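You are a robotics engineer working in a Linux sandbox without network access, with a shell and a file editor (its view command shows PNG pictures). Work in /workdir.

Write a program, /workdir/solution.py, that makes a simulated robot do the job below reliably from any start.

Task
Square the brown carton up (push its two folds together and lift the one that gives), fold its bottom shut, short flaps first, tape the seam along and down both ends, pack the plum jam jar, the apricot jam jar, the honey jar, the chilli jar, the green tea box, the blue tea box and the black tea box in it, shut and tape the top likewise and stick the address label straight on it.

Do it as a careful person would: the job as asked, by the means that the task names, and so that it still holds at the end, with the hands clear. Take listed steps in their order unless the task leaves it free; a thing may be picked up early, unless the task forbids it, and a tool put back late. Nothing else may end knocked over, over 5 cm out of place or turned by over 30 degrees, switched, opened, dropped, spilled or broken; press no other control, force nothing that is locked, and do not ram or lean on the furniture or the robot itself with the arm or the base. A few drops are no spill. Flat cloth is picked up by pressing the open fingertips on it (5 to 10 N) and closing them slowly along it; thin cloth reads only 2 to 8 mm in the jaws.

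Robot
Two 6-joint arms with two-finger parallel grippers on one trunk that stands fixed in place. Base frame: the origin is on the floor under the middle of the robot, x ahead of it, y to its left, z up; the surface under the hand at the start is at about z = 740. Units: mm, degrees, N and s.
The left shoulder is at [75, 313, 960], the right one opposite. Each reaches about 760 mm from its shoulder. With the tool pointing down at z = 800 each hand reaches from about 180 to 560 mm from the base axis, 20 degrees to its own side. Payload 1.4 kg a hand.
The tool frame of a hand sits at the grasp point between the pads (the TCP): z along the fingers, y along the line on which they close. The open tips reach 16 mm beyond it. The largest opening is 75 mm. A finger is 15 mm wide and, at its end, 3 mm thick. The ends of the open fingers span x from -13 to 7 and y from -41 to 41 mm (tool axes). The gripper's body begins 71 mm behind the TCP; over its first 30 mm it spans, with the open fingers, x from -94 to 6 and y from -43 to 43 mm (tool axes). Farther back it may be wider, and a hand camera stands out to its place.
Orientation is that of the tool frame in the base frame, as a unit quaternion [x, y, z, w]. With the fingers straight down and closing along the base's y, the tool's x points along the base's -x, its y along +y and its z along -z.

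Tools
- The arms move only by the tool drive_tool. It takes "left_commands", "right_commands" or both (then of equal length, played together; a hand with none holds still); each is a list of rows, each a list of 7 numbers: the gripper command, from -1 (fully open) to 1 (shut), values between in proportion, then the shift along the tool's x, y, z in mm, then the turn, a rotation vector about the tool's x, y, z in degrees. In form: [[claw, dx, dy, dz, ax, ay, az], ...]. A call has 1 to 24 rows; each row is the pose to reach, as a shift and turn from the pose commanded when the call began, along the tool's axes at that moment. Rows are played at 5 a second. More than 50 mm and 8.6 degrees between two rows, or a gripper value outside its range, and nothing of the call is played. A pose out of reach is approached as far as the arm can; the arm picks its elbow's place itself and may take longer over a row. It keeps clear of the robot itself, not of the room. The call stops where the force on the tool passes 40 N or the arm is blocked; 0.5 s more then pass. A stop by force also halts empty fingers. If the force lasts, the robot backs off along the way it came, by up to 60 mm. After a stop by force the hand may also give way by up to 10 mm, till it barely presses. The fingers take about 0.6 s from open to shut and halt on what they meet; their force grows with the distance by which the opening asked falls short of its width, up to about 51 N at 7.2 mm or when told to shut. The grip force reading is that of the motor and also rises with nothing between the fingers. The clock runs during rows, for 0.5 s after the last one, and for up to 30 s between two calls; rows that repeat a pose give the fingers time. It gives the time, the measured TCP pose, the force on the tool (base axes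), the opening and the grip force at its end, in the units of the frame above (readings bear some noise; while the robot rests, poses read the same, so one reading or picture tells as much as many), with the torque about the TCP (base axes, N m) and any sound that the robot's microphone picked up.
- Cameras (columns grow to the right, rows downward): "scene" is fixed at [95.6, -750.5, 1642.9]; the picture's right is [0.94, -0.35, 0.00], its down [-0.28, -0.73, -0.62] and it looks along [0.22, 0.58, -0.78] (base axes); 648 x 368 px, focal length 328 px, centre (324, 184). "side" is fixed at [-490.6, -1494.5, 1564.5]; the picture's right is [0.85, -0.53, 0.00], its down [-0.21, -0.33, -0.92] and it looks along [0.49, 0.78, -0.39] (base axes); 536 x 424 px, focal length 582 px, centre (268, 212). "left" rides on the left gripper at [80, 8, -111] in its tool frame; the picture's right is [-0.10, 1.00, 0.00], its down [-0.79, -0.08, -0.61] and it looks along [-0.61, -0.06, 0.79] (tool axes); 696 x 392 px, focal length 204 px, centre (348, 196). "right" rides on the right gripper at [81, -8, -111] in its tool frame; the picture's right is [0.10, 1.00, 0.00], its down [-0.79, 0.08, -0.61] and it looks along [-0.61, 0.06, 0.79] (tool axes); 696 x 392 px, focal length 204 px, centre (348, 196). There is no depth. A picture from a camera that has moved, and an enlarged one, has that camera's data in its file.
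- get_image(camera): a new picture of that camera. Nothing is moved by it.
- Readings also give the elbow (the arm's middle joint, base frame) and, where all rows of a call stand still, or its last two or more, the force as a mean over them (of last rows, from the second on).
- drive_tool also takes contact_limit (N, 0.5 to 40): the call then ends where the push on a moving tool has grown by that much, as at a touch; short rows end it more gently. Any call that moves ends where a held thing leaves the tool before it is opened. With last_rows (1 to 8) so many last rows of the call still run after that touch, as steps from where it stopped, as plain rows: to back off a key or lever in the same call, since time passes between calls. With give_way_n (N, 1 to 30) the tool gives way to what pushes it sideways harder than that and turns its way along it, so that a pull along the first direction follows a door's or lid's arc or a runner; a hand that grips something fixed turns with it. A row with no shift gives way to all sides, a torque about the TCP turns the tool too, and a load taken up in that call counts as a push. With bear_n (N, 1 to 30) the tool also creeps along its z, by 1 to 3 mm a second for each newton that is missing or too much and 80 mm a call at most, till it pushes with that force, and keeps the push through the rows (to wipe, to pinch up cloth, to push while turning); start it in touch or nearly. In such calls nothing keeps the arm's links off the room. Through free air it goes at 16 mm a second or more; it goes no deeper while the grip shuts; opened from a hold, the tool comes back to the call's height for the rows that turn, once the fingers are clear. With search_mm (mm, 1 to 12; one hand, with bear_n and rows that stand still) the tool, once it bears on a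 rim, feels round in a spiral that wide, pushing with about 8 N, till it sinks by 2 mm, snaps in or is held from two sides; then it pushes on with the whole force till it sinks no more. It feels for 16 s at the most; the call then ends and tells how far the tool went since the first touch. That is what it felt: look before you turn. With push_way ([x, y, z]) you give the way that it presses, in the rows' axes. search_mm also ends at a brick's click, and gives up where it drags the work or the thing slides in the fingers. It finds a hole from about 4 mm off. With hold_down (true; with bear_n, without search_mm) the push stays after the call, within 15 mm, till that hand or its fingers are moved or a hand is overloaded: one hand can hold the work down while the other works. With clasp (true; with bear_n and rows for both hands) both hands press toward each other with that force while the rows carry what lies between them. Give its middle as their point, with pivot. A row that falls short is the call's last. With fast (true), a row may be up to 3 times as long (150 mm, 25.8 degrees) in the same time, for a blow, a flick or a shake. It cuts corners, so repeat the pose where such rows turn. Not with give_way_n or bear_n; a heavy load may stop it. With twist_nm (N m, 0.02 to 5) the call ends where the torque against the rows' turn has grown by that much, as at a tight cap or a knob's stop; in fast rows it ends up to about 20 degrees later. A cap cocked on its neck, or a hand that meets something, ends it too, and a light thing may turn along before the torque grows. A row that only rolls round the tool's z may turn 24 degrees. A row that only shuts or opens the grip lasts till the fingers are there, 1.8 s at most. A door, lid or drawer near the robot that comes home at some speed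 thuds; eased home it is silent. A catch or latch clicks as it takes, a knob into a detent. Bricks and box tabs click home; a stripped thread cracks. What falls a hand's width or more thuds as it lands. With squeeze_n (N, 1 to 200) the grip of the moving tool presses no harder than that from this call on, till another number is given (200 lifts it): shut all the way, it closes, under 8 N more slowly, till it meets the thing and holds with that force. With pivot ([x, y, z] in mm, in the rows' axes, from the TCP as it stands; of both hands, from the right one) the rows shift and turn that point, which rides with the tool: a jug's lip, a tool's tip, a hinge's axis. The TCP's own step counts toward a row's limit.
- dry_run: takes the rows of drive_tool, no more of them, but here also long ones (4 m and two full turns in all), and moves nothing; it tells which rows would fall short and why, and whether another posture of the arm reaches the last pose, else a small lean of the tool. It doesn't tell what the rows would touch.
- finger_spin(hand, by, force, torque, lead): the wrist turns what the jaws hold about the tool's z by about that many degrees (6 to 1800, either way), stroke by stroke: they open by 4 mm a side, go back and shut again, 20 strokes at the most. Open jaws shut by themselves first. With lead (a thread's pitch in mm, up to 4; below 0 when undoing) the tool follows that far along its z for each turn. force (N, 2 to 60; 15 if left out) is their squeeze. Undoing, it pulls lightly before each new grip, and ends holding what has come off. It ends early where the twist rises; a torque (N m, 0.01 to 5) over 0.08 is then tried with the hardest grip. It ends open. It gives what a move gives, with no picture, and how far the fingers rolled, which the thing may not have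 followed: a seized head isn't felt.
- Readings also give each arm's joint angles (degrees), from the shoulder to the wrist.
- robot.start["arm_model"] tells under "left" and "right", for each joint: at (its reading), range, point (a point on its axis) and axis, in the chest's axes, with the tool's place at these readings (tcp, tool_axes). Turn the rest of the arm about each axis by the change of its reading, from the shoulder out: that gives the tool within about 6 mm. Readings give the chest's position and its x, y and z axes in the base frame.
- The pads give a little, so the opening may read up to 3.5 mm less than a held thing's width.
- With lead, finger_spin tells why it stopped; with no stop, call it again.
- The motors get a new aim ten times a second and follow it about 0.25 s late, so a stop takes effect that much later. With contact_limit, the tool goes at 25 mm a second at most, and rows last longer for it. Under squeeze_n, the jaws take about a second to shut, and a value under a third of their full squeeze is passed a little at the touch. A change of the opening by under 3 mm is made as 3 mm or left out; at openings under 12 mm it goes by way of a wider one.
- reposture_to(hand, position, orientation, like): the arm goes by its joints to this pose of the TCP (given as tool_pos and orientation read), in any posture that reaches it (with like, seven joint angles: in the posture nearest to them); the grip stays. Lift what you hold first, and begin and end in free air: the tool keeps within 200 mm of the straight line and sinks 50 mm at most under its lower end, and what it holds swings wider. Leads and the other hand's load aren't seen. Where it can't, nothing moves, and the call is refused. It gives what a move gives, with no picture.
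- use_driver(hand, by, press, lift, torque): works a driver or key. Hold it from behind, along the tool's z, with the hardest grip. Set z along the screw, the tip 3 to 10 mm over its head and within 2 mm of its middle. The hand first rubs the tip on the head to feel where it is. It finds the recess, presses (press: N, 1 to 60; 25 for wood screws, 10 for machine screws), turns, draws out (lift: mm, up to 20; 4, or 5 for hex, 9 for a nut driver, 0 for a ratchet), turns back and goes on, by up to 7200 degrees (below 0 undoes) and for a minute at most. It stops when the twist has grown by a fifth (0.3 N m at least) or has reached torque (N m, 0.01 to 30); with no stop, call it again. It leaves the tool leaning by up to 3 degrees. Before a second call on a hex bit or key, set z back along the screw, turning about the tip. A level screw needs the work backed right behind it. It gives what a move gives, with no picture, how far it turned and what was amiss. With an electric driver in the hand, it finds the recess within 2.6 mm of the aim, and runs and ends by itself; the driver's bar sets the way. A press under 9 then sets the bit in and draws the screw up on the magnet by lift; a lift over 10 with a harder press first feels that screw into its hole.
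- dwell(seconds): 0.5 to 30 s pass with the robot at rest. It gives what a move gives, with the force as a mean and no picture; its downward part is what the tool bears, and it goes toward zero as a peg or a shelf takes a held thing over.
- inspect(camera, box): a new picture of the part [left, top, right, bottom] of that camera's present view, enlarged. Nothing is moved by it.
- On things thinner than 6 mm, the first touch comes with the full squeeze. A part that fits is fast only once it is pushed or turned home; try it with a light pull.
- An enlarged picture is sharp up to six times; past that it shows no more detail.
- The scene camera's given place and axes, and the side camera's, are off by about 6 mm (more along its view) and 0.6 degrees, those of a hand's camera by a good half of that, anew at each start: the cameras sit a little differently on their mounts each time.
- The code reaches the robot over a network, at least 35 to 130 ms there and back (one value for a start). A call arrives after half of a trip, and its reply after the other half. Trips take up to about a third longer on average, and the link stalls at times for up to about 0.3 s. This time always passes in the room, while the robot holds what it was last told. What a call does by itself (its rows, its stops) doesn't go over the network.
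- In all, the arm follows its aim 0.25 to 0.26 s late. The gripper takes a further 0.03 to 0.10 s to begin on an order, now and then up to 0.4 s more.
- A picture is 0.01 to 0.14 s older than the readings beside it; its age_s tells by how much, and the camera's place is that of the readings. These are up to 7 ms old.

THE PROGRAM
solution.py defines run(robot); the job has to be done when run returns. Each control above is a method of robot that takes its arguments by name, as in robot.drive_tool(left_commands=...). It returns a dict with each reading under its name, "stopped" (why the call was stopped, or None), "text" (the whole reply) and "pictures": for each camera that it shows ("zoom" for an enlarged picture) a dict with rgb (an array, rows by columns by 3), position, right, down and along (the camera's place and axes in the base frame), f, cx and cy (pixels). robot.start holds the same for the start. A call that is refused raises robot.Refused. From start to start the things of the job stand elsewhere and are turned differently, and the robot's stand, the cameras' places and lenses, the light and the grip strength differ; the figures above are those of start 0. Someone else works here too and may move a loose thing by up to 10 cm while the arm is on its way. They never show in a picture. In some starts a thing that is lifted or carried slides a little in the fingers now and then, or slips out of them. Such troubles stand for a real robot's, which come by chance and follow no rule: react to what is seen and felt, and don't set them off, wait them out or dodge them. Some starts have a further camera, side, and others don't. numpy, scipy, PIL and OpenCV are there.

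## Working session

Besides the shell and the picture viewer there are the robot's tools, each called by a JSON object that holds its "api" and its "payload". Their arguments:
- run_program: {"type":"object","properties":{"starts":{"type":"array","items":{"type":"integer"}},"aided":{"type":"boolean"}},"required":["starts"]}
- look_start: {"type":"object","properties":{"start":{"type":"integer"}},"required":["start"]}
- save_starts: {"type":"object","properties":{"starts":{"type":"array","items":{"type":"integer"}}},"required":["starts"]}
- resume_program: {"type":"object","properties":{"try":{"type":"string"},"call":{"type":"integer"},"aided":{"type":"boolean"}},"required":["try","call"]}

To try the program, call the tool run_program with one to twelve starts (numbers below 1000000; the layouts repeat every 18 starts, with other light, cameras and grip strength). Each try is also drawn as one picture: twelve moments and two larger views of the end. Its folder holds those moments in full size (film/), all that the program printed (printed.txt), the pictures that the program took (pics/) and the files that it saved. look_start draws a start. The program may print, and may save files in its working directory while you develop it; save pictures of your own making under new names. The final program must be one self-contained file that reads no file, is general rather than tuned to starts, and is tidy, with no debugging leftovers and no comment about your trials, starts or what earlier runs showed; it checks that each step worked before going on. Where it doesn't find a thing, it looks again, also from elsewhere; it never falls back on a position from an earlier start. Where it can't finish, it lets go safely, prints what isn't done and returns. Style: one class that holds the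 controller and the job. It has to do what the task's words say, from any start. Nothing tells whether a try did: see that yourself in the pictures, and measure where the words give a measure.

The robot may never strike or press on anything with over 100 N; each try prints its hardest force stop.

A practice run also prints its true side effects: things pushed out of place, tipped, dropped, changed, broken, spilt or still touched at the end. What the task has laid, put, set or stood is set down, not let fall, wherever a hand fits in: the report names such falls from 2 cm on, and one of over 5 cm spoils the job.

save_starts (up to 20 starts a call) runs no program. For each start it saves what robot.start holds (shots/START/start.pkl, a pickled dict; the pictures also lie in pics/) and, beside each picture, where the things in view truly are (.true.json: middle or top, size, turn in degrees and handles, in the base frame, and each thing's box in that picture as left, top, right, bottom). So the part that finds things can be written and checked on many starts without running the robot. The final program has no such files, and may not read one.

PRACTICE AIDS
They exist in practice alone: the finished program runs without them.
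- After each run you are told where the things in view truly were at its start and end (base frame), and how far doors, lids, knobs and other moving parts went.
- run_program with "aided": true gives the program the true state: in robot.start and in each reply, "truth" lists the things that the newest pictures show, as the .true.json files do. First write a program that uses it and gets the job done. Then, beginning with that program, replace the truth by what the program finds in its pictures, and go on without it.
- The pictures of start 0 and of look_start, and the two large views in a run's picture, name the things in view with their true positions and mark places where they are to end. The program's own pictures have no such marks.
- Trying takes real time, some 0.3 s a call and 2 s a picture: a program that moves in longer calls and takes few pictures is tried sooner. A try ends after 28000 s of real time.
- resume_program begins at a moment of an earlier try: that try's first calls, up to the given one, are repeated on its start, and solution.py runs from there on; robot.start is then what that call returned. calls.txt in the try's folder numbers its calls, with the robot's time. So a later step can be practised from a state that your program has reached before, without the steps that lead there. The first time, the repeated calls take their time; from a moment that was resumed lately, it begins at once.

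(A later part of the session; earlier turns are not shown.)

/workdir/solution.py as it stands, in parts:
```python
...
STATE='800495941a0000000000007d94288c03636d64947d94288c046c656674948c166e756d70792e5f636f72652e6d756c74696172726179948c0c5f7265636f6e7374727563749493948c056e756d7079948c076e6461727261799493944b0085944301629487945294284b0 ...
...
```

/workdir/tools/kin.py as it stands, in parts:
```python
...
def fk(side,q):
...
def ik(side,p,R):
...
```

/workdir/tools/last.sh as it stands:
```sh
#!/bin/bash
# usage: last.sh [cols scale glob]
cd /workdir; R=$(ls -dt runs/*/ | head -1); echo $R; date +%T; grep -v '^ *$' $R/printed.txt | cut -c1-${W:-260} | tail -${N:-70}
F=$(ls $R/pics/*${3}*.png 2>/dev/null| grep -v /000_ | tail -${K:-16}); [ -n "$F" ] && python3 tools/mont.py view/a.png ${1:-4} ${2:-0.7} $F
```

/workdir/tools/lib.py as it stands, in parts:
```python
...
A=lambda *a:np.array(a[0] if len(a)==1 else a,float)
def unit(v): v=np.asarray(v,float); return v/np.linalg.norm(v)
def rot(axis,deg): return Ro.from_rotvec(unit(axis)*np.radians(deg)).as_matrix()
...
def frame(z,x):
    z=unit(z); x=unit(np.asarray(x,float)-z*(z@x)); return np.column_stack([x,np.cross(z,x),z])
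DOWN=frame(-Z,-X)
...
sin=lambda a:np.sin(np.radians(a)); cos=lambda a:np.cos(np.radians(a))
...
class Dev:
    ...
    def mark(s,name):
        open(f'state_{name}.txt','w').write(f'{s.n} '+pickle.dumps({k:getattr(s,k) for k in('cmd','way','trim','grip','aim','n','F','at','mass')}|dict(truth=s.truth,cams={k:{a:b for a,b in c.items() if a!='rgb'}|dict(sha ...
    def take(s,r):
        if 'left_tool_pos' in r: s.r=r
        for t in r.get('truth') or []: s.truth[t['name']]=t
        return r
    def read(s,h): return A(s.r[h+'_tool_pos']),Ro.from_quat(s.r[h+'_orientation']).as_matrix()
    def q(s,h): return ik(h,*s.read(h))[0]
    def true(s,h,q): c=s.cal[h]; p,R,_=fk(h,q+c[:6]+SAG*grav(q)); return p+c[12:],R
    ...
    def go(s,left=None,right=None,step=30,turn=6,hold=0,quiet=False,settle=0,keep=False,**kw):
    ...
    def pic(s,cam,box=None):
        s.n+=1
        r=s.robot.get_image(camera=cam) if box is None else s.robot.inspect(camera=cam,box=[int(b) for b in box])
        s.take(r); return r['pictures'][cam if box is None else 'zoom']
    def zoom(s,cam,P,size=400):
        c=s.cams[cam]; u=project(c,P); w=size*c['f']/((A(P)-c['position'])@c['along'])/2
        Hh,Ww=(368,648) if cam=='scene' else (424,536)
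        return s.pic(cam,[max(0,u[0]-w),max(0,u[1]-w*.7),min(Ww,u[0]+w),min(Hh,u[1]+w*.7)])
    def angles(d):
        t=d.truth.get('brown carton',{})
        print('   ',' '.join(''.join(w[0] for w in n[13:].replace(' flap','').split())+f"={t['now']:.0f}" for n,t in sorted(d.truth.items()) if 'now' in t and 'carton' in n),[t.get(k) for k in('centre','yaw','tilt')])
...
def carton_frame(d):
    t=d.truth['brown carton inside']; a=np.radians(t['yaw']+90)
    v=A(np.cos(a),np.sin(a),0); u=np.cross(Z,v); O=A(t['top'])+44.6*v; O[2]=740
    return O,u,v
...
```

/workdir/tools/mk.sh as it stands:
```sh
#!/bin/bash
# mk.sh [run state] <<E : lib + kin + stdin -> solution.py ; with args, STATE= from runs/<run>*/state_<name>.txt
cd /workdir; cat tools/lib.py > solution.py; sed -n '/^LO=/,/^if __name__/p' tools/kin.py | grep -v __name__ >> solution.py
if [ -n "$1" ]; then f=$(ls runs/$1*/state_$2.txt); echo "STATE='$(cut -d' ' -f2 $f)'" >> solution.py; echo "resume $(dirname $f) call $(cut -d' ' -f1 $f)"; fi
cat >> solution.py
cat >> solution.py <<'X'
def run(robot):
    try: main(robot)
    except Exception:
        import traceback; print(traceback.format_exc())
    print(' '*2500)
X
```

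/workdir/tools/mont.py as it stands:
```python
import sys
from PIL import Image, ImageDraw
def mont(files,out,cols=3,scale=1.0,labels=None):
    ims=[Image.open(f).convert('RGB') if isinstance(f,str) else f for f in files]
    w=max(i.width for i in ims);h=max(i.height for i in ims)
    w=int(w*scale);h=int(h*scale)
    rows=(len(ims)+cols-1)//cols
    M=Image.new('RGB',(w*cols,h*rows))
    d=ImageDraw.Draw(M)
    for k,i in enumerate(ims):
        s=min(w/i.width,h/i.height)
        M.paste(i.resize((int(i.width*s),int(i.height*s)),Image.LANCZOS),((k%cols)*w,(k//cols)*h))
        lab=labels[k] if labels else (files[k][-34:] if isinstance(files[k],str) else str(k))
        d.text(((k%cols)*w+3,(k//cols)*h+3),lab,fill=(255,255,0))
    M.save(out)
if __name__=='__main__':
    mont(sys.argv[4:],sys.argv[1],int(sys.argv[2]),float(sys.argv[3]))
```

```bash
cd /workdir; W=220 tools/last.sh 2 1; ls runs/020_start15/film
```

```text
runs/020_start15/
09:42:12
[25] go t=58 l p=[470.7  78.1 827.5] e=[ 3.5 -0.2  1. ] r=[ 0.4 -0.  -0.2] F=[-0.4  0.1  2.1] w=74.5 q=[ 12  52 135 -86  52  98] 
[25] go t=58 r p=[ 473.8 -245.   845.7] e=[ 0.9  0.2 19.2] r=[-0.3 -5.3  2.1] F=[-5.7 -1.6 16.4] w=73.7 q=[-16  50 126 -63  22  75] 
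[26] go t=61 l p=[480.3  49.6 836.2] e=[12.6 -3.7  9.8] r=[ 0.7 -2.7 -0.8] F=[-1.6  6.8  2.8] w=74.5 q=[ 16  52 131 -85  56  98] 
[26] go t=61 r p=[ 481.1 -223.4  845.7] e=[ 8.6 -3.2 19.2] r=[-1.5 -6.6 -0.1] F=[ 0.5 -8.2  7.4] w=74.5 q=[-12  50 127 -69  28  78] 
[28] go t=68 l p=[449.1 101.9 911.2] e=[17.6 -4.9 18. ] r=[-1.2 -4.7  0.2] F=[-2.7  6.6  2.6] w=74.5 q=[  6  36  95  51  38 102] 
[28] go t=68 r p=[ 445.3 -158.9  922.5] e=[13.9  7.9 29.3] r=[ 5.3 -5.  -1.4] F=[-1.1 -4.5  5.5] w=74.9 q=[-2 42 87 68 35 82] 
[29] go t=70 l p=[448.4 104.8 894.5] e=[16.9 -1.9 16.3] r=[-2.2 -3.8  0.8] F=[-0.1  7.8  1.9] w=74.5 q=[  5  38  97  48  37 102] 
[29] go t=70 r p=[ 441.4 -154.4  908.7] e=[ 9.9 12.3 30.5] r=[ 6.6 -3.1 -1.6] F=[ 0.7 -3.6  4.9] w=74.9 q=[-2 43 89 67 34 82] 
    bb=0 bt=0 bw=85 fb=0 lb=-0 lt=1 lw=96 rb=0 rt=2 rw=95 [[435.0, -115.0, 742.0], -90.0, 0]
{'name': 'brown carton', 'centre': [435.0, -115.0, 742.0], 'size': [240.0, 101.0, 4.0], 'yaw': -90.0, 'tilt': 0, 'foot_top_z': [740.0, 743.0]}
{'name': 'brown carton inside', 'top': [391.0, -115.0, 828.0], 'size': [228.0, 158.0], 'yaw': -90.0}
{'name': 'brown carton back bottom flap', 'centre': [342.0, -98.0, 915.0], 'axis': [-0.01, -1.0, 0.0], 'pivot': [385.0, -99.0, 915.0], 'now': 0.1}
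{'name': 'brown carton front bottom flap', 'centre': [369.0, 70.0, 742.0], 'axis': [0.0, 1.0, 0.0], 'pivot': [412.0, 70.0, 742.0], 'now': 0.0}
{'name': 'brown carton right bottom flap', 'centre': [345.0, -228.0, 828.0], 'axis': [0.0, -0.09, -1.0], 'pivot': [388.0, -229.0, 828.0], 'now': 0.0}
{'name': 'brown carton left bottom flap', 'centre': [360.0, 58.0, 836.0], 'axis': [0.01, 0.26, 0.97], 'pivot': [404.0, 56.0, 836.0], 'now': -0.0}
{'name': 'brown carton back wall', 'centre': [436.0, -99.0, 915.0], 'axis': [-1.0, 0.01, 0.0], 'pivot': [435.0, -219.0, 913.0], 'now': 84.6}
{'name': 'brown carton right wall', 'centre': [435.0, -229.0, 828.0], 'axis': [-1.0, 0.01, 0.0], 'pivot': [435.0, -235.0, 743.0], 'now': 95.4}
{'name': 'brown carton left wall', 'centre': [436.0, 15.0, 828.0], 'axis': [-1.0, 0.01, 0.0], 'pivot': [436.0, 21.0, 913.0], 'now': 95.5}
{'name': 'brown carton left top flap', 'centre': [527.0, 40.0, 820.0], 'axis': [0.0, -0.42, -0.91], 'pivot': [484.0, 41.0, 820.0], 'now': 1.1}
{'name': 'brown carton right top flap', 'centre': [525.0, -228.0, 828.0], 'axis': [0.0, 0.09, 1.0], 'pivot': [481.0, -229.0, 828.0], 'now': 2.5}
{'name': 'brown carton back top flap', 'centre': [529.0, -100.0, 915.0], 'axis': [0.01, 1.0, 0.0], 'pivot': [486.0, -99.0, 915.0], 'now': 0.0}
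00_0s.png
01_5s.png
02_12s.png
03_19s.png
04_29s.png
05_44s.png
06_51s.png
07_57s.png
08_66s.png
09_72s.png
10_73s.png
11_73s.png
```

```bash
cd /workdir; python3 tools/mont.py view/a.png 2 1 runs/020_start15/film/0[789]*.png runs/020_start15/film/10*; python3 -c "
from PIL import Image; print(Image.open('view/a.png').size)"
```

```text
(1280, 800)
```

View /workdir/view/a.png

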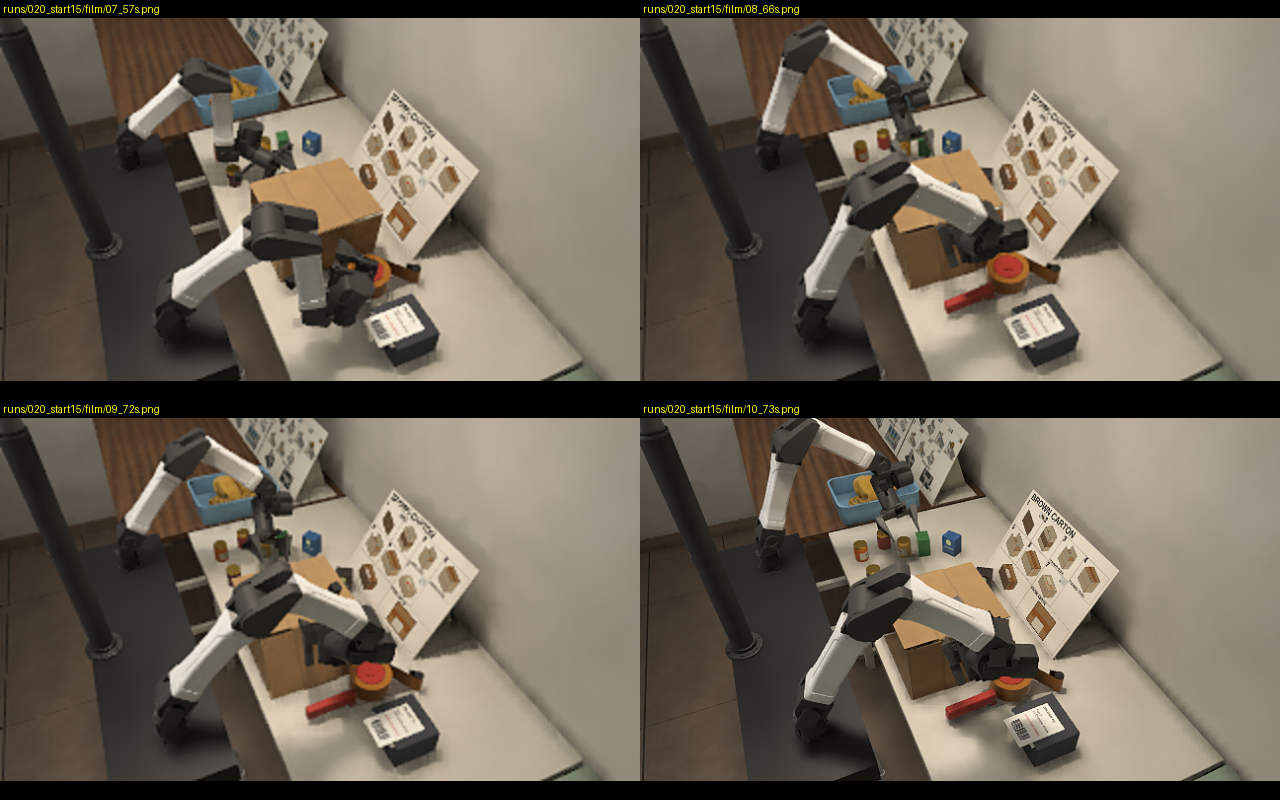

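```bash
cd /workdir; tail -12 runs/020_start15/calls.txt | cut -c1-200; python3 -c "
from PIL import Image
fs=['runs/020_start15/film/'+f for f in('07_57s.png','08_66s.png','09_72s.png')]
W=Image.new('RGB',(1560,520))
for i,f in enumerate(fs): W.paste(Image.open(f).crop((190,80,450,340)).resize((520,520),Image.LANCZOS),(520*i,0))
W.save('view/a.png')"; ls runs/020_start15/pics
```

```text
22 50.6 s get_image
23 54.4 s drive_tool
24 57.4 s drive_tool
25 58.2 s drive_tool
26 60.8 s drive_tool
27 66.4 s drive_tool
28 68.3 s drive_tool
29 69.7 s drive_tool
30 71.7 s drive_tool
31 73.3 s drive_tool
32 73.4 s get_image
33 73.4 s get_image
029_scene.json
029_scene.png
042_scene.json
042_scene.png
043_side.json
043_side.png
```

View /workdir/view/a.png

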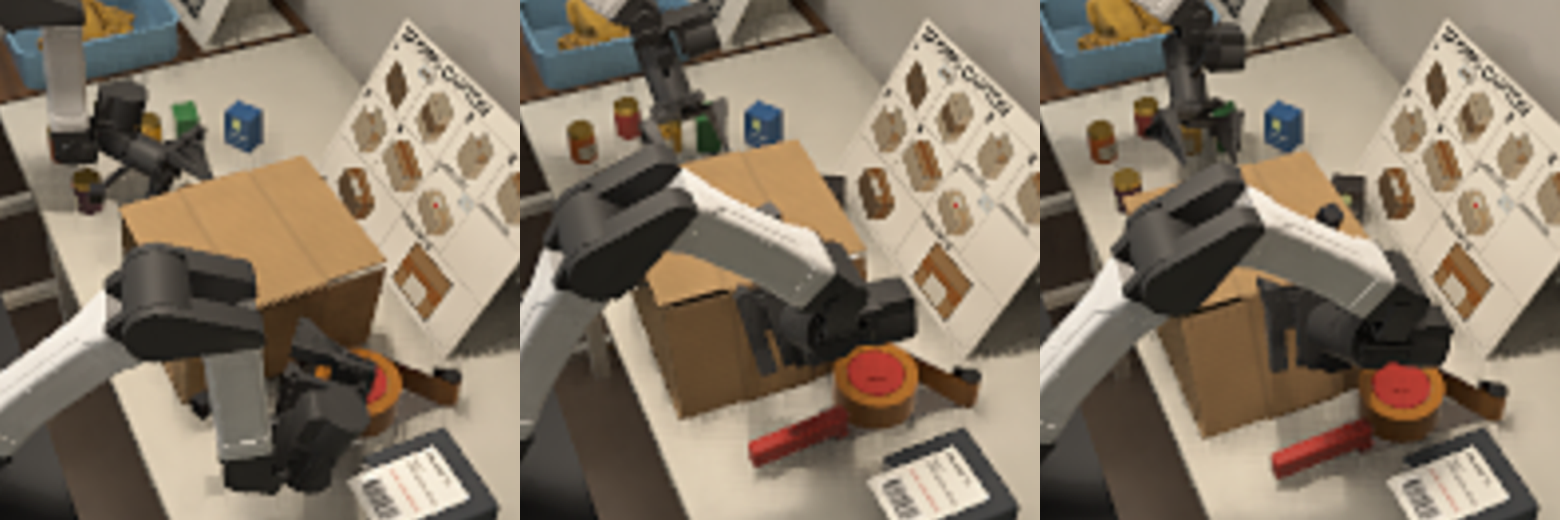

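```bash
cd /workdir; python3 - <<'E'
s=open('tools/lib.py').read()
s=s.replace("""        if 'left_tool_pos' in r: s.r=r
""","""        if 'left_tool_pos' in r: s.r=r
        for l in (r.get('text') or '').split('\\n'):
            if any(w in l.lower() for w in('sound','heard','microph')): print('  ##',s.n,l[:200])
""")
open('tools/lib.py','w').write(s)
E
cat > tools/turn.py <<'E'
def clasp(h,C,u,v,ang,gap=0,F=0,g=-1,lean=50):
    s=1 if h=='left' else -1
    dd=v*cos(ang)-Z*sin(ang)
    R=frame(-s*u*sin(lean)+dd*cos(lean),-s*u*cos(lean)-dd*sin(lean))
    return C+s*u*(120+gap)-R@A(7,0,16),R,g,-s*u*F
def both(*L): return {h:[clasp(h,*a) for a in L] for h in H}
def carry(d,C0,u0,C1,u1,F=12,ang=60):
    v0=np.cross(u0,Z); v1=np.cross(u1,Z)
    d.go(**both((C0+Z*170,u0,v0,70,70)),quiet=True)
    d.go(**both((C0,u0,v0,ang,25)),hold=1,quiet=True)
    d.go(**both((C0,u0,v0,ang,0),(C0,u0,v0,ang,0,F)),step=8,hold=2)
    d.go(**both((C0+Z*15,u0,v0,ang,0,F),(C1+Z*15,u1,v1,ang,0,F),(C1,u1,v1,ang,0,F)),step=15,hold=2)
    d.go(**both((C1,u1,v1,ang,0,0),(C1,u1,v1,ang,25,0)),step=10,quiet=True)
def turn(d,C0,u0,C1,u1,a0=17,F=15,look=lambda:0):
    v0=np.cross(u0,Z)
    d.go(**both((C0,u0,v0,a0,25)),hold=2)
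    d.go(**both((C0,u0,v0,a0,0),(C0,u0,v0,a0,0,F)),step=8,hold=2); look()
    L=[(C0+Z*12,u0,v0,a0,0,F)]
    for t in np.linspace(0,1,10)[1:]:
        u=unit(u0+(u1-u0)*t); C=C0+(C1-C0)*t; b=90*t
        C[2]=740+(C0[2]-740)*cos(b)+(C1[2]-740)*sin(b)+15
        L.append((C,u,np.cross(u,Z),a0+b,0,F))
    for k in(L[:1],L[1:4],L[4:7],L[7:]): d.go(**both(*k),step=15,turn=4,hold=1); look()
    v1=np.cross(u1,Z)
    d.go(**both((C1-Z*3,u1,v1,a0+90,0,F)),step=5,hold=1)
    d.go(**both((C1,u1,v1,a0+90,0,0),(C1,u1,v1,a0+90,25,0)),step=10,quiet=True)
    d.go(**both((C1+Z*60,u1,v1,80,80,0)),quiet=True)
E
(cat tools/turn.py; cat <<'E'
def main(robot):
    d=Dev(robot,state=STATE); O,u,v=carton_frame(d)
    def look(): d.zoom('side',A(450,0,880),650); d.angles()
    a=d.truth['brown carton right wall']['now']; C=O-85*cos(a)*u+85*Z
    carry(d,C,u,A(470,20,825),Y); look(); d.mark('mid')
    O,u,v=carton_frame(d);a=d.truth['brown carton right wall']['now']; C=O-85*cos(a)*u+85*Z
    turn(d,C,u,A(430,0,740+136.5),Y,look=look)
    d.pic('scene'); look(); d.mark('up')
E
) | tools/mk.sh 019 sq
```

```text
resume runs/019_start15 call 22
```

{"api": "resume_program", "payload": {"try": "runs/019_start15", "call": 22, "aided": true}}

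```text
start 15: the program ran to its end; ended at 83 s after 22 calls; force stops 0; side effects: none; picture: runs/021_start15/film.png
truly, at the start (base frame, mm): brown carton middle [463.0, 70.0, 742.0], turned -90.0 degrees; plum jam jar middle [343.0, 237.0, 771.0], turned -158.0 degrees; brown carton inside top [418.0, 70.0, 828.0], turned -90.0 degrees; apricot jam jar middle [340.0, 377.0, 771.0], turned 73.0 degrees; honey jar middle [478.0, 342.0, 771.0], turned -95.0 degrees; chilli jar middle [429.0, 412.0, 771.0], turned 163.0 degrees; green tea box middle [541.0, 331.0, 774.0], turned 80.0 degrees; blue tea box middle [631.0, 294.0, 774.0], turned 121.0 degrees; black tea box middle [644.0, 83.0, 774.0], turned -38.0 degrees; address label middle [513.0, -455.0, 815.0], turned -90.0 degrees; brown carton back bottom flap middle [369.0, -100.0, 752.0], turned to 0.0 degrees (shut 90.0, open 0.0); brown carton front bottom flap middle [369.0, 70.0, 742.0], turned to 0.0 degrees (shut 90.0, open 0.0); brown carton right bottom flap middle [373.0, -135.0, 745.0], turned to -0.0 degrees (shut 90.0, open 0.0); brown carton left bottom flap middle [373.0, 105.0, 749.0], turned to 0.0 degrees (shut 90.0, open 0.0); brown carton back wall middle [463.0, -100.0, 752.0], turned to 178.0 degrees (shut 90.0, open 0.0); brown carton right wall middle [463.0, -135.0, 745.0], turned to 2.0 degrees (shut 90.0, open 0.0)
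truly, at the end (base frame, mm): brown carton middle [454.0, 90.0, 742.0], turned -88.0 degrees; plum jam jar middle [342.0, 237.0, 771.0], turned -159.0 degrees; brown carton inside top [410.0, 88.0, 828.0], turned -88.0 degrees; apricot jam jar middle [340.0, 377.0, 771.0], turned 73.0 degrees; honey jar middle [478.0, 342.0, 771.0], turned -95.0 degrees; chilli jar middle [429.0, 412.0, 771.0], turned 163.0 degrees; green tea box middle [541.0, 331.0, 774.0], turned 80.0 degrees; blue tea box middle [631.0, 294.0, 774.0], turned 121.0 degrees; black tea box middle [648.0, 82.0, 774.0], turned -33.0 degrees; address label middle [513.0, -455.0, 815.0], turned -90.0 degrees; brown carton left wall middle [452.0, 163.0, 815.0], turned to 55.5 degrees (shut 90.0, open 0.0); brown carton left top flap middle [542.0, 165.0, 814.0], turned to 1.2 degrees (shut 90.0, open 0.0); brown carton left bottom flap middle [362.0, 160.0, 815.0], turned to -0.0 degrees (shut 90.0, open 0.0); brown carton right wall middle [460.0, -80.0, 813.0], turned to 55.5 degrees (shut 90.0, open 0.0); brown carton right bottom flap middle [370.0, -82.0, 813.0], turned to 1.2 degrees (shut 90.0, open 0.0); red tape gun middle [567.0, -233.0, 769.0], turned -71.0 degrees
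truly, parts that move: brown carton back bottom flap turns from 90 (shut) to 0 (open) degrees: 0 at the start, 0 to 0 on the way, 0 at the end; brown carton front bottom flap turns from 90 (shut) to 0 (open) degrees: 0 at the start, 0 to 0 on the way, 0 at the end; brown carton right bottom flap turns from 90 (shut) to 0 (open) degrees: -0 at the start, -0 to 1.7 on the way, 1.2 at the end; brown carton left bottom flap turns from 90 (shut) to 0 (open) degrees: 0 at the start, 0 to 0 on the way, -0 at the end; brown carton back wall turns from 90 (shut) to 0 (open) degrees: 178 at the start, 98.2 to 178 on the way, 122.9 at the end; brown carton right wall turns from 90 (shut) to 0 (open) degrees: 2 at the start, 2 to 86.9 on the way, 55.5 at the end; brown carton right top flap turns from 90 (shut) to 0 (open) degrees: 0 at the start, 0 to 0 on the way, -0 at the end; brown carton left wall turns from 90 (shut) to 0 (open) degrees: 81.8 at the start, 41.1 to 86.9 on the way, 55.5 at the end
```

```bash
cd /workdir; W=150 tools/last.sh 4 0.6 zoom
```

```text
runs/021_start15/
09:45:21
[25] go t=59 l p=[455.8  24.3 844.6] e=[-14.1 -29.   15.4] r=[-3.3 -2.2 -5.6] F=[-1.   1.8  1.9] w=74.5 q=[ 18  38 123 -31  46 111] 
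[25] go t=59 r p=[ 469.8 -196.1  847.2] e=[-5.  24.  17.9] r=[ 3.2 -1.   3.2] F=[ 2.3 -3.6  3.7] w=74.9 q=[ -8  42 108  14  32  69] 
[26] go t=62 l p=[450.4 130.5 843.1] e=[-17.2 -26.3  13.8] r=[-4.8 -0.2 -6. ] F=[0.  1.8 0.4] w=74.5 q=[  1  37 122 -10  33  89] 
[26] go t=62 r p=[451.8 -87.6 854.5] e=[-15.7  29.1  25.2] r=[5.2 0.1 5.7] F=[-1.9 -2.2  8.1] w=74.9 q=[  8  39 118 -12  37  93] 
    bb=0 bw=139 fb=0 lb=-0 lt=1 lw=70 rb=1 rt=-0 rw=70 [[463.0, 49.0, 742.0], -80.0, 0]
!! out of reach left [435.2 179.  826.4] [  -5.   52.  149. -100.   45.   96.] -8
[29] go t=67 l p=[437.  178.8 825.1] e=[ 1.9 -0.2 -1.4] r=[-0.4  6.7 -1.6] F=[0.7 0.2 1. ] w=74.5 q=[ -5  46 148 -86  43  95] 
[29] go t=67 r p=[ 488.1 -138.4  831.4] e=[-3.3  1.2  4.9] r=[0.7 0.8 1. ] F=[-3.  -0.2  2.5] w=74.9 q=[  0  54 118 -59  29  81] 
!! out of reach left [435.2 179.  826.4] [  -5.   52.  149. -100.   45.   96.] -8
!! out of reach left [436.3 172.9 826.4] [  -3.   52.  149. -100.   46.   96.] -8
!! out of reach left [437.3 166.7 826.4] [  -2.   53.  149. -100.   48.   97.] -9
!! out of reach left [438.4 160.5 826.4] [  -1.   53.  149. -100.   49.   97.] -9
!! out of reach left [439.5 154.4 826.4] [   1.   53.  149. -101.   50.   98.] -9
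!! out of reach left [439.5 154.4 826.4] [   1.   53.  149. -101.   50.   98.] -9
!! out of reach left [439.5 154.4 826.4] [   1.   53.  149. -101.   50.   98.] -9
!! out of reach left [439.5 154.4 826.4] [   1.   53.  149. -101.   50.   98.] -9
!! out of reach left [439.5 154.4 826.4] [   1.   53.  149. -101.   50.   98.] -9
!! out of reach left [439.5 154.4 826.4] [   1.   53.  149. -101.   50.   98.] -9
!! out of reach left [439.5 154.4 826.4] [   1.   53.  149. -101.   50.   98.] -9
!! out of reach left [439.5 154.4 826.4] [   1.   53.  149. -101.   50.   98.] -9
!! out of reach left [439.5 154.4 826.4] [   1.   53.  149. -101.   50.   98.] -9
[30] go t=68 l p=[448.4 160.6 829.8] e=[8.9 6.2 3.4] r=[ 0.   5.2 -0.7] F=[-3.5  6.6  3.4] w=74.5 q=[ -1  46 147 -88  48  97] 
[30] go t=68 r p=[ 486.7 -113.3  827.7] e=[-0.3  1.7  1.3] r=[-0.1  0.1 -0.5] F=[ 1.  -3.  -0.1] w=74.9 q=[  4  55 120 -64  35  83] 
    bb=0 bw=139 fb=0 lb=-0 lt=1 lw=87 rb=1 rt=-0 rw=86 [[481.0, 33.0, 742.0], -76.0, 0]
!! out of reach left [439.5 154.4 826.4] [   1.   53.  149. -101.   50.   98.] -9
!! out of reach left [439.5 154.4 838.4] [  1.  49. 150. -98.  50.  98.] -6
[32] go t=69 l p=[446.8 160.5 836.1] e=[ 7.3  6.1 -2.3] r=[-0.   7.3  0.3] F=[-0.3  4.3 -2.4] w=74.5 q=[  0  43 148 -84  49  97] 
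[32] go t=69 r p=[ 483.  -113.6  830.7] e=[-4.   1.4 -7.7] r=[-0.2  1.8 -0.5] F=[ 1.6 -2.5 -2.1] w=74.9 q=[  4  53 121 -62  35  83] 
    bb=0 bw=139 fb=0 lb=-0 lt=1 lw=87 rb=1 rt=-0 rw=87 [[477.0, 31.0, 746.0], -76.0, 2]
!! out of reach left [439.5 154.4 838.4] [  1.  49. 150. -98.  50.  98.] -6
[34] go t=72 l p=[457.6 152.  907.2] e=[21.5  2.9  6.7] r=[-2.   5.3  0.2] F=[ 0.1  1.8 -1.1] w=74.5 q=[ -1  18 134 -21  43 102] 
[34] go t=72 r p=[ 467.7 -117.3  906.5] e=[-0.1  5.3  6.1] r=[ 2.8 -0.  -1. ] F=[-0.7 -1.7 -2.3] w=74.9 q=[  4  30 119 -13  37  87] 
    bb=0 bw=139 fb=0 lb=-0 lt=1 lw=73 rb=1 rt=-0 rw=73 [[477.0, 31.0, 767.0], -82.0, 12]
[36] go t=75 l p=[461.2 145.1 935.5] e=[27.7  1.8 15. ] r=[-4.4  4.7  2. ] F=[-2.4  0.4 -0.6] w=74.5 q=[ -1  24 111  27  37 102] 
[36] go t=75 r p=[ 457.4 -121.8  933. ] e=[ 8.   8.  12.5] r=[ 3.7 -0.9 -4. ] F=[-2.6  1.   0.2] w=74.9 q=[  3  28 107  27  38  94] 
    bb=0 bw=105 fb=0 lb=-0 lt=1 lw=75 rb=1 rt=-0 rw=75 [[460.0, 59.0, 742.0], -90.0, 0]
[38] go t=77 l p=[467.8 133.9 918.5] e=[36.3 -2.9 22.3] r=[-6.7  4.3  5.9] F=[-1.5  0.1  1.8] w=74.5 q=[  0  42  88  63  32 100] 
[38] go t=77 r p=[ 454.2 -127.4  922.6] e=[22.7  9.4 26.4] r=[ 6.3 -2.8 -7. ] F=[-2.7 -0.6  2.1] w=74.9 q=[ 2 38 94 53 32 99] 
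    bb=0 bw=110 fb=0 lb=-0 lt=1 lw=70 rb=1 rt=-0 rw=70 [[459.0, 60.0, 742.0], -89.0, 0]
[40] go t=79 l p=[462.5 133.4 901. ] e=[31.1 -3.4 22.8] r=[-7.2  4.9  5.9] F=[-0.4  0.7  2.9] w=74.5 q=[  0  43  90  60  31 100] 
[40] go t=79 r p=[ 454.6 -129.5  905.9] e=[23.2  7.2 27.7] r=[ 7.  -2.5 -7.6] F=[ 0.2 -2.2  2.6] w=74.9 q=[ 2 40 96 50 32 99] 
    bb=0 bw=123 fb=0 lb=-0 lt=1 lw=56 rb=1 rt=-0 rw=56 [[454.0, 90.0, 742.0], -88.0, 0]
```

View /workdir/view/a.png

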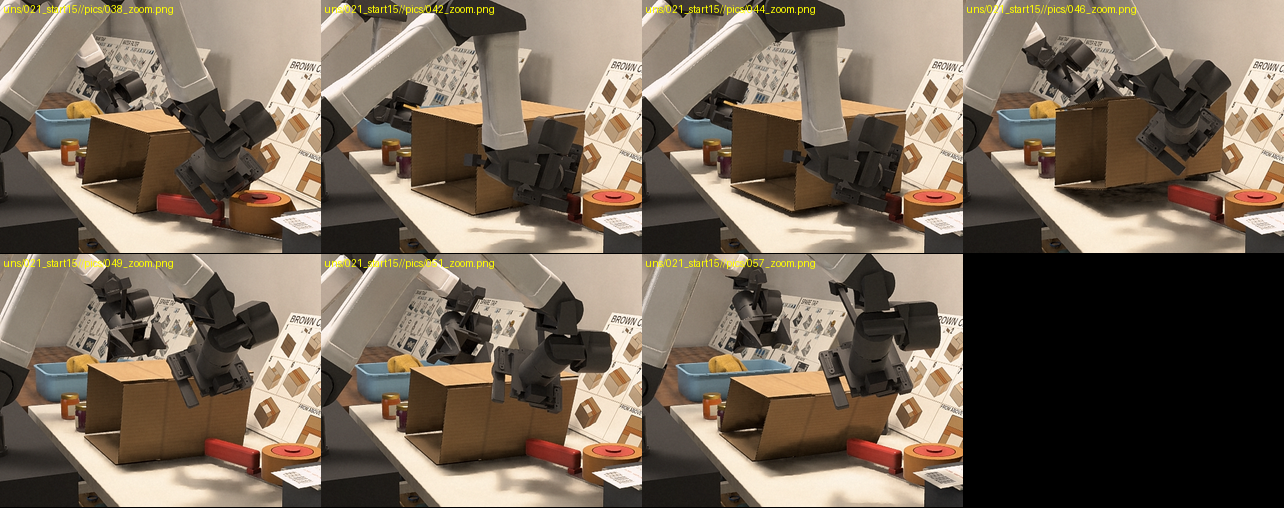

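```bash
cd /workdir
cat > /tmp/k.py <<'E'
import sys; sys.path.insert(0,'/workdir/tools')
from lib import *; from kin import fk,ik
u,v=Y,X
def pin(h,C,b,a0,dz=0):
    s=1 if h=='left' else -1
    T=rot(u,b); R=rot(u,a0+b)@frame(v,-Z)
    return C+T@(s*u*118-v*112+Z*dz),R
for a0 in(5,15,25):
  for C0 in([430,0],[480,0],[430,-70]):
    print(a0,C0)
    for h in H:
        o=[]
        for b,x,z in((0,C0[0],85),(45,430,175),(90,400,137),(90,450,137)):
            q,m=ik(h,*pin(h,A(x,C0[1],740+z),b,a0)); o.append(f"{q.round().astype(int)} {m:.0f}")
        print('   ',h[0],*o,fk(h,ik(h,*pin(h,A(*C0,825),0,a0))[0])[2][2].round())
E
python3 /tmp/k.py; python3 - <<'E'
import sys; sys.path.insert(0,'/workdir/tools')
from rect import *
import inspect,rect; print(inspect.getsource(rect))
E
```

```text
5 [430, 0]
    l [  62   49  165 -113  152    9] -25 [ 40  -6 112  41 114  33] 47 [25 44 43 98 88 24] -10 [ 22  61  14 110  88  22] -23 [122. 182. 897.]
    r [  62   49  165 -113  152    9] -25 [ 40  -6 112  41 114  33] 47 [25 44 43 98 88 24] -10 [ 22  61  14 110  88  22] -23 [ 122. -182.  897.]
5 [480, 0]
    l [  51   47  159 -108  141    6] -20 [ 40  -6 112  41 114  33] 47 [25 44 43 98 88 24] -10 [ 22  61  14 110  88  22] -23 [160. 175. 893.]
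    r [  51   47  159 -108  141    6] -20 [ 40  -6 112  41 114  33] 47 [25 44 43 98 88 24] -10 [ 22  61  14 110  88  22] -23 [ 160. -175.  893.]
5 [430, -70]
    l [ 69  43 151 -90 159  13] -2 [ 49   5 100  46 119  42] 42 [ 32  60  14 111  87  32] -23 [ 29  62  14 108  88  29] -49 [131. 115. 901.]
    r [  49   68  175 -145  139    6] -57 [ 27 -16 121  38 107  22] 50 [16 35 57 92 89 16] -4 [ 14  59  14 112  89  14] -24 [ 108. -244.  893.]
15 [430, 0]
    l [ 59  26 165 -74 146  23] 10 [ 37   1 103  52 107  33] 36 [ 23  61  14 119  84  22] -31 [ 21  64  14 117  85  20] -49 [135. 174. 945.]
    r [ 59  26 165 -74 146  23] 10 [ 37   1 103  52 107  33] 36 [ 23  61  14 119  84  22] -31 [ 21  64  14 117  85  20] -49 [ 135. -174.  945.]
15 [480, 0]
    l [ 49  30 159 -76 137  17] 12 [ 37   1 103  52 107  33] 36 [ 23  61  14 119  84  22] -31 [ 21  64  14 117  85  20] -49 [174. 170. 938.]
    r [ 49  30 159 -76 137  17] 12 [ 37   1 103  52 107  33] 36 [ 23  61  14 119  84  22] -31 [ 21  64  14 117  85  20] -49 [ 174. -170.  938.]
15 [430, -70]
    l [ 67  28 150 -53 152  31] 25 [ 46  11  90  57 111  42] 31 [ 31  63  14 116  82  30] -35 [ 28  65  14 115  83  27] -74 [144. 104. 952.]
    r [  46   36  178 -103  134   15] -15 [ 25  -8 111  49 102  22] 39 [ 15  48  38 108  86  14] -20 [ 13  63  14 118  87  13] -31 [ 121. -237.  937.]
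25 [430, 0]
    l [ 55  12 161 -44 138  31] 14 [ 33   8  92  63 101  32] 25 [ 22  65  14 124  81  20] -36 [ 20  67  14 123  82  18] -72 [153. 165. 982.]
    r [ 55  12 161 -44 138  31] 14 [ 33   8  92  63 101  32] 25 [ 22  65  14 124  81  20] -36 [ 20  67  14 123  82  18] -72 [ 153. -165.  982.]
25 [480, 0]
    l [ 46  18 155 -49 131  24] 20 [ 33   8  92  63 101  32] 25 [ 22  65  14 124  81  20] -36 [ 20  67  14 123  82  18] -72 [193. 162. 976.]
    r [ 46  18 155 -49 131  24] 20 [ 33   8  92  63 101  32] 25 [ 22  65  14 124  81  20] -36 [ 20  67  14 123  82  18] -72 [ 193. -162.  976.]
25 [430, -70]
    l [ 63  19 145 -28 144  40] 30 [ 42  18  79  67 103  41] 21 [ 29  66  14 122  78  27] -56 [ 27  68  14 121  79  25] -97 [163.  94. 988.]
    r [ 42   8 175 -60 127  21] 0 [ 22   0 101  60  97  21] 28 [ 14  64  14 126  84  13] -38 [ 13  66  14 124  85  11] -55 [ 139. -230.  974.]
import json,numpy as np,cv2
from PIL import Image,ImageDraw
def load(f):
    c={k:(np.array(v) if isinstance(v,list) else v) for k,v in json.load(open(f[:-4]+'.json')).items()}
    c['rgb']=np.array(Image.open(f).convert('RGB')); return c
def project(c,P):
    d=np.asarray(P,float)-c['position']; z=d@c['along']
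    return np.stack([c['cx']+c['f']*(d@c['right'])/z,c['cy']+c['f']*(d@c['down'])/z],-1)
def rect(c,x0,x1,y0,y1,z,s=2,grid=50,O=(0,0),a=0):
    xs=np.arange(x0,x1,1/s);ys=np.arange(y1,y0,-1/s)
    gx,gy=np.meshgrid(xs,ys);ca,sa=np.cos(np.radians(a)),np.sin(np.radians(a))
    P=np.stack([O[0]+gx*ca-gy*sa,O[1]+gx*sa+gy*ca,np.full_like(gx,z)],-1)
    u=(project(c,P)-.5).astype(np.float32)
    im=Image.fromarray(cv2.remap(c['rgb'],u[...,0],u[...,1],cv2.INTER_LINEAR));d=ImageDraw.Draw(im)
    if grid:
        for x in range(-(-x0//grid)*grid,x1,grid): d.line([((x-x0)*s,0),((x-x0)*s,im.height)],fill=(0,255,255));d.text(((x-x0)*s+2,12),str(x),fill=(255,255,0))
        for y in range(-(-y0//grid)*grid,y1,grid): d.line([(0,(y1-y)*s),(im.width,(y1-y)*s)],fill=(0,255,255));d.text((2,(y1-y)*s),str(y),fill=(255,255,0))
    return im
def rect3(c,O,ex,ey,x0,x1,y0,y1,s=2,grid=20):
    xs=np.arange(x0,x1,1/s);ys=np.arange(y1,y0,-1/s)
    gx,gy=np.meshgrid(xs,ys)
    P=np.asarray(O)+gx[...,None]*np.asarray(ex)+gy[...,None]*np.asarray(ey)
    u=(project(c,P)-.5).astype(np.float32)
    im=Image.fromarray(cv2.remap(c['rgb'],u[...,0],u[...,1],cv2.INTER_LINEAR));d=ImageDraw.Draw(im,'RGBA')
    if grid:
        for x in range(-(-x0//grid)*grid,x1,grid): d.line([((x-x0)*s,0),((x-x0)*s,im.height)],fill=(0,255,255,90));d.text(((x-x0)*s+2,12),str(x),fill=(255,255,0))
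        for y in range(-(-y0//grid)*grid,y1,grid): d.line([(0,(y1-y)*s),(im.width,(y1-y)*s)],fill=(0,255,255,90));d.text((2,(y1-y)*s),str(y),fill=(255,255,0))
    return im
```

```bash
cd /workdir; ls runs/00[2-6]*/pics | grep -v json | head -80 | tr '\n' ' '; cat > /tmp/g.py <<'E'
def main(robot):
    d=Dev(robot)
    G=A(477,-312,769)
    R=rot(Y,-40)@DOWN
    r=d.go(right=(G+A(60,0,130),rot(Y,-30)@DOWN),hold=2); print(r['text'])
    d.pic('right'); d.pic('right',[200,40,500,260])
    d.go(right=(G+A(130,-20,90),rot(Y,-40)@DOWN),hold=2); d.pic('right'); d.pic('right',[200,40,500,260])
    print(d.truth.get('red tape gun'))
    d.go(right=[(G+A(0,0,60),R),(G+A(40,0,0),R)],settle=1,step=15); d.go(right=(None,None,1),hold=5); d.pic('right'); d.mark('grip')
    d.go(right=(G+A(40,0,150),R),hold=5,step=10); d.pic('right'); print(d.truth.get('red tape gun'),d.r['right_moment'])
    d.zoom('scene',G+A(100,0,150),400); d.zoom('side',G+A(100,0,150),400)
    for a in(-45,-90):
        d.go(right=(A(400,-100,1000),rot(X,-a)@R if a>-90 else rot(Y,45)@rot(X,-a)@R),hold=5); d.pic('right');print(d.truth.get('red tape gun'),d.r['right_moment'])
        d.zoom('scene',A(450,-100,950),500); d.zoom('side',A(450,-100,950),500)
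    d.mark('held')
    r=robot.drive_tool(right_commands=[[1,0,0,45*i,0,0,0] for i in range(1,2)]+[[1,0,0,45,0,0,8*i] for i in range(1,23)]); print(r['text'])
E
cat /tmp/g.py | tools/mk.sh
```

```text
runs/002_start3/pics: 000_left.png 000_right.png 000_scene.png 000_side.png 001_zoom.png 002_zoom.png 003_zoom.png 004_zoom.png 005_zoom.png 006_zoom.png 007_zoom.png 008_zoom.png  runs/003_start3/pics: 000_left.png 000_right.png 000_scene.png 000_side.png 002_right.png 004_right.png 006_right.png 007_zoom.png 010_right.png 012_right.png 020_scene.png  runs/004_start12/pics: 000_left.png 000_right.png 000_scene.png 000_side.png 001_zoom.png 002_zoom.png 003_zoom.png 004_zoom.png  runs/004_start7/pics: 000_left.png 000_right.png 000_scene.png 000_side.png 001_zoom.png 002_zoom.png 003_zoom.png 004_zoom.png  runs/005_start9/pics: 000_left.png 000_right.png 000_scene.png 000_side.png 002_zoom.png 005_zoom.png 007_zoom.png 010_zoom.png  runs/006_start9/pics: 000_left.png 000_right.png 000_scene.png 000_side.png 006_left.png 007_right.png 011_zoom.png 013_zoom.png 015_zoom.png 017_zoom.png 020_zoom.png 022_zoom.png 024_zoom.png 027_zoom.png 029_zoom.png 031_zoom.png 034_zoom.png 
```

{"api": "run_program", "payload": {"starts": [15], "aided": true}}

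```text
start 15: the program ran to its end; ended at 11 s after 8 calls; force stops 0; side effects: parcel gun is still touched; picture: runs/022_start15/film.png
truly, at the start (base frame, mm): brown carton middle [463.0, 70.0, 742.0], turned -90.0 degrees; plum jam jar middle [343.0, 237.0, 771.0], turned -158.0 degrees; brown carton inside top [418.0, 70.0, 828.0], turned -90.0 degrees; apricot jam jar middle [340.0, 377.0, 771.0], turned 73.0 degrees; honey jar middle [478.0, 342.0, 771.0], turned -95.0 degrees; chilli jar middle [429.0, 412.0, 771.0], turned 163.0 degrees; green tea box middle [541.0, 331.0, 774.0], turned 80.0 degrees; blue tea box middle [631.0, 294.0, 774.0], turned 121.0 degrees; black tea box middle [644.0, 83.0, 774.0], turned -38.0 degrees; address label middle [513.0, -455.0, 815.0], turned -90.0 degrees; brown carton back bottom flap middle [369.0, -100.0, 752.0], turned to 0.0 degrees (shut 90.0, open 0.0); brown carton front bottom flap middle [369.0, 70.0, 742.0], turned to 0.0 degrees (shut 90.0, open 0.0); brown carton right bottom flap middle [373.0, -135.0, 745.0], turned to -0.0 degrees (shut 90.0, open 0.0); brown carton left bottom flap middle [373.0, 105.0, 749.0], turned to 0.0 degrees (shut 90.0, open 0.0); brown carton back wall middle [463.0, -100.0, 752.0], turned to 178.0 degrees (shut 90.0, open 0.0); brown carton right wall middle [463.0, -135.0, 745.0], turned to 2.0 degrees (shut 90.0, open 0.0)
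truly, at the end (base frame, mm): brown carton middle [463.0, 70.0, 742.0], turned -90.0 degrees; plum jam jar middle [343.0, 237.0, 771.0], turned -158.0 degrees; brown carton inside top [418.0, 70.0, 828.0], turned -90.0 degrees; apricot jam jar middle [340.0, 377.0, 771.0], turned 73.0 degrees; honey jar middle [478.0, 342.0, 771.0], turned -95.0 degrees; chilli jar middle [429.0, 412.0, 771.0], turned 163.0 degrees; green tea box middle [541.0, 331.0, 774.0], turned 80.0 degrees; blue tea box middle [631.0, 294.0, 774.0], turned 121.0 degrees; black tea box middle [644.0, 83.0, 774.0], turned -38.0 degrees; address label middle [513.0, -455.0, 815.0], turned -90.0 degrees; red tape gun middle [523.0, -313.0, 769.0], turned 0.0 degrees; label feeder middle [539.0, -455.0, 777.0], turned -90.0 degrees; brown carton right top flap middle [553.0, -135.0, 745.0], turned to -0.0 degrees (shut 90.0, open 0.0); brown carton right wall middle [463.0, -135.0, 745.0], turned to 2.0 degrees (shut 90.0, open 0.0); brown carton back top flap middle [557.0, -100.0, 752.0], turned to 0.0 degrees (shut 90.0, open 0.0); brown carton back wall middle [463.0, -100.0, 752.0], turned to 178.0 degrees (shut 90.0, open 0.0)
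truly, parts that move: brown carton back bottom flap turns from 90 (shut) to 0 (open) degrees: 0 at the start, 0 to 0 on the way, 0 at the end; brown carton front bottom flap turns from 90 (shut) to 0 (open) degrees: 0 at the start, 0 to 0 on the way, 0 at the end; brown carton right bottom flap turns from 90 (shut) to 0 (open) degrees: -0 at the start, -0 to -0 on the way, -0 at the end; brown carton left bottom flap turns from 90 (shut) to 0 (open) degrees: 0 at the start, 0 to 0 on the way, 0 at the end; brown carton back wall turns from 90 (shut) to 0 (open) degrees: 178 at the start, 178 to 178 on the way, 178 at the end; brown carton right wall turns from 90 (shut) to 0 (open) degrees: 2 at the start, 2 to 2 on the way, 2 at the end; brown carton back top flap turns from 90 (shut) to 0 (open) degrees: 0 at the start, 0 to 0 on the way, 0 at the end; brown carton right top flap turns from 90 (shut) to 0 (open) degrees: -0 at the start, -0 to -0 on the way, -0 at the end
```

```bash
cd /workdir; W=420 tools/last.sh 4 0.6
```

```text
runs/022_start15/
09:51:04
[1] go t=4 r p=[ 538.9 -315.4  900.6] e=[ 1.9 -3.4  1.6] r=[ 0.2 -0.2 -0.2] F=[-3.9  0.3 -1. ] w=74.9 q=[-1 31 85 34 90 -5] 
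time: 3.8
left_tool_pos: [292.7, 301.6, 979.8]
left_orientation: [0.008, 1.0, -0.007, 0.0]
left_wrist_force: [-0.3, 0.4, 0.0]
left_mean force: [0.12, 0.0, 0.18]
left_moment: [0.02, 0.02, 0.01]
left_gripper_width: 74.9
left_grip_force: 0.0
left_joint angles: [-0.6, 0.9, 0.0, 103.8, 75.3, 89.2, -1.5]
left_elbow: [84.1, 300.1, 1223.9]
right_tool_pos: [541.6, -314.9, 899.8]
right_orientation: [-0.03, 0.967, -0.011, 0.253]
right_wrist_force: [-3.9, 0.3, -1.0]
right_mean force: [-2.9, 0.21, -0.57]
right_moment: [-0.03, 0.04, -0.05]
right_gripper_width: 74.9
right_grip_force: 0.1
right_joint angles: [-1.5, 31.1, 0.0, 85.3, 34.2, 89.6, -5.0]
right_elbow: [215.8, -304.1, 1186.0]
right joints allow a turn about the tool's z of: [120.0, -110.0]
chest position: [0.2, 0.0, 960.0]
chest axes: [[1.0, 0.0, 0.0], [0.0, 1.0, 0.0], [0.0, 0.0, 1.0]]
[4] go t=5 r p=[ 606.9 -331.3  862.2] e=[-0.1  0.7  3.2] r=[ 0.1 -0.1  0. ] F=[-2.9  0.1  0.3] w=74.9 q=[-3 41 82 18 88 -6] 
{'name': 'red tape gun', 'centre': [477.0, -312.0, 769.0], 'size': [307.0, 125.0, 58.0], 'yaw': 0.0, 'tilt': 0, 'foot_top_z': [740.0, 798.0], 'handles': [[383.0, -329.0, 769.0]]}
[8] STOP t=10 l p=[290.8 301.9 978.3] e=[ 0.1 -0.2 -0. ] r=[-0.  -0.  -0.1] F=[0.4 0.7 0.5] w=74.9 q=[ -1   1 104  75  89  -2] stopped in row 3 (right hand): the arm was blocked (hand on 
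[8] STOP t=10 r p=[ 553.7 -313.5  808. ] e=[0. 0. 0.] r=[0. 0. 0.] F=[-0.2 -0.6  1.1] w=74.9 q=[ -1  34 115 -18  90  -4] stopped in row 3 (right hand): the arm was blocked (hand on 
Traceback (most recent call last):
  File "solution.py", line 178, in run
    try: main(robot)
         ~~~~^^^^^^^
  File "solution.py", line 169, in main
    d.go(right=[(G+A(0,0,60),R),(G+A(40,0,0),R)],settle=1,step=15); d.go(right=(None,None,1),hold=5); d.pic('right'); d.mark('grip')
    ~~~~^^^^^^^^^^^^^^^^^^^^^^^^^^^^^^^^^^^^^^^^^^^^^^^^^^^^^^^^^^
  File "solution.py", line 91, in go
    if settle and not r['stopped']: s.settle(*W,n=settle)
                                    ~~~~~~~~^^^^^^^^^^^^^
  File "solution.py", line 105, in settle
    s.send(rows)
    ~~~~~~^^^^^^
  File "solution.py", line 72, in send
    if r['stopped']: s.show('STOP'); raise RuntimeError(r['stopped'])
                                     ^^^^^^^^^^^^^^^^^^^^^^^^^^^^^^^^
RuntimeError: stopped in row 3 (right hand): the arm was blocked (hand on something outside); the commanded pose is now the measured one
```

View /workdir/view/a.png

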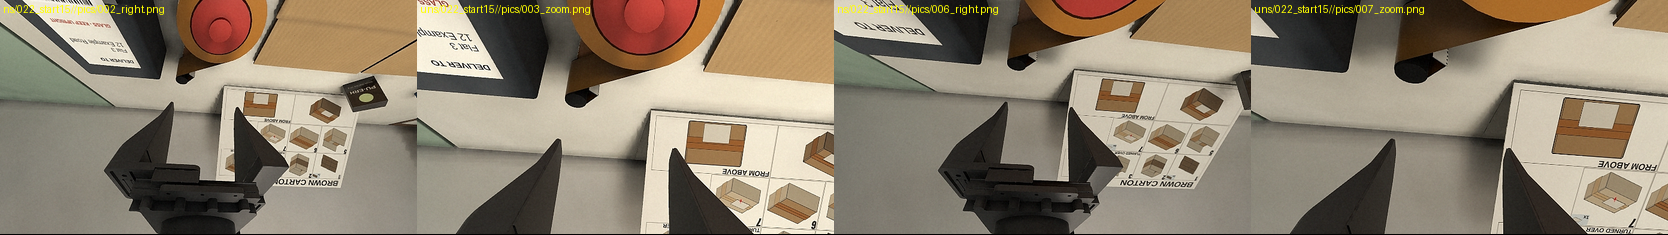

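```bash
cd /workdir
sed -i 's/G=A(477,-312,769)/G=A(383,-329,769)/; s/r=d.go(right=(G+A(60,0,130),rot(Y,-30)@DOWN),hold=2); print(r\[.text.\])/d.go(right=(G+A(130,0,130),rot(Y,-40)@DOWN),hold=2)/; s/; d.pic(.right.,\[200,40,500,260\])//; s/d.go(right=(G+A(130,-20,90),rot(Y,-40)@DOWN),hold=2)/d.go(right=(G+A(230,-20,90),rot(Y,-40)@DOWN),hold=2)/; s/\[(G+A(0,0,60),R),/[(G+A(0,0,120),R),(G+A(10,0,40),R),/' /tmp/g.py; sed -i "s/; print(r\['text'\])/; print([l for l in r['text'].split('\\\\n') if not l.startswith(('left_','right_','chest'))],r['stopped'])/" /tmp/g.py; cat /tmp/g.py | tools/mk.sh; tail -4 /tmp/g.py
```

```text
        d.go(right=(A(400,-100,1000),rot(X,-a)@R if a>-90 else rot(Y,45)@rot(X,-a)@R),hold=5); d.pic('right');print(d.truth.get('red tape gun'),d.r['right_moment'])
        d.zoom('scene',A(450,-100,950),500); d.zoom('side',A(450,-100,950),500)
    d.mark('held')
    r=robot.drive_tool(right_commands=[[1,0,0,45*i,0,0,0] for i in range(1,2)]+[[1,0,0,45,0,0,8*i] for i in range(1,23)]); print([l for l in r['text'].split('\n') if not l.startswith(('left_','right_','chest'))],r['stopped'])
```

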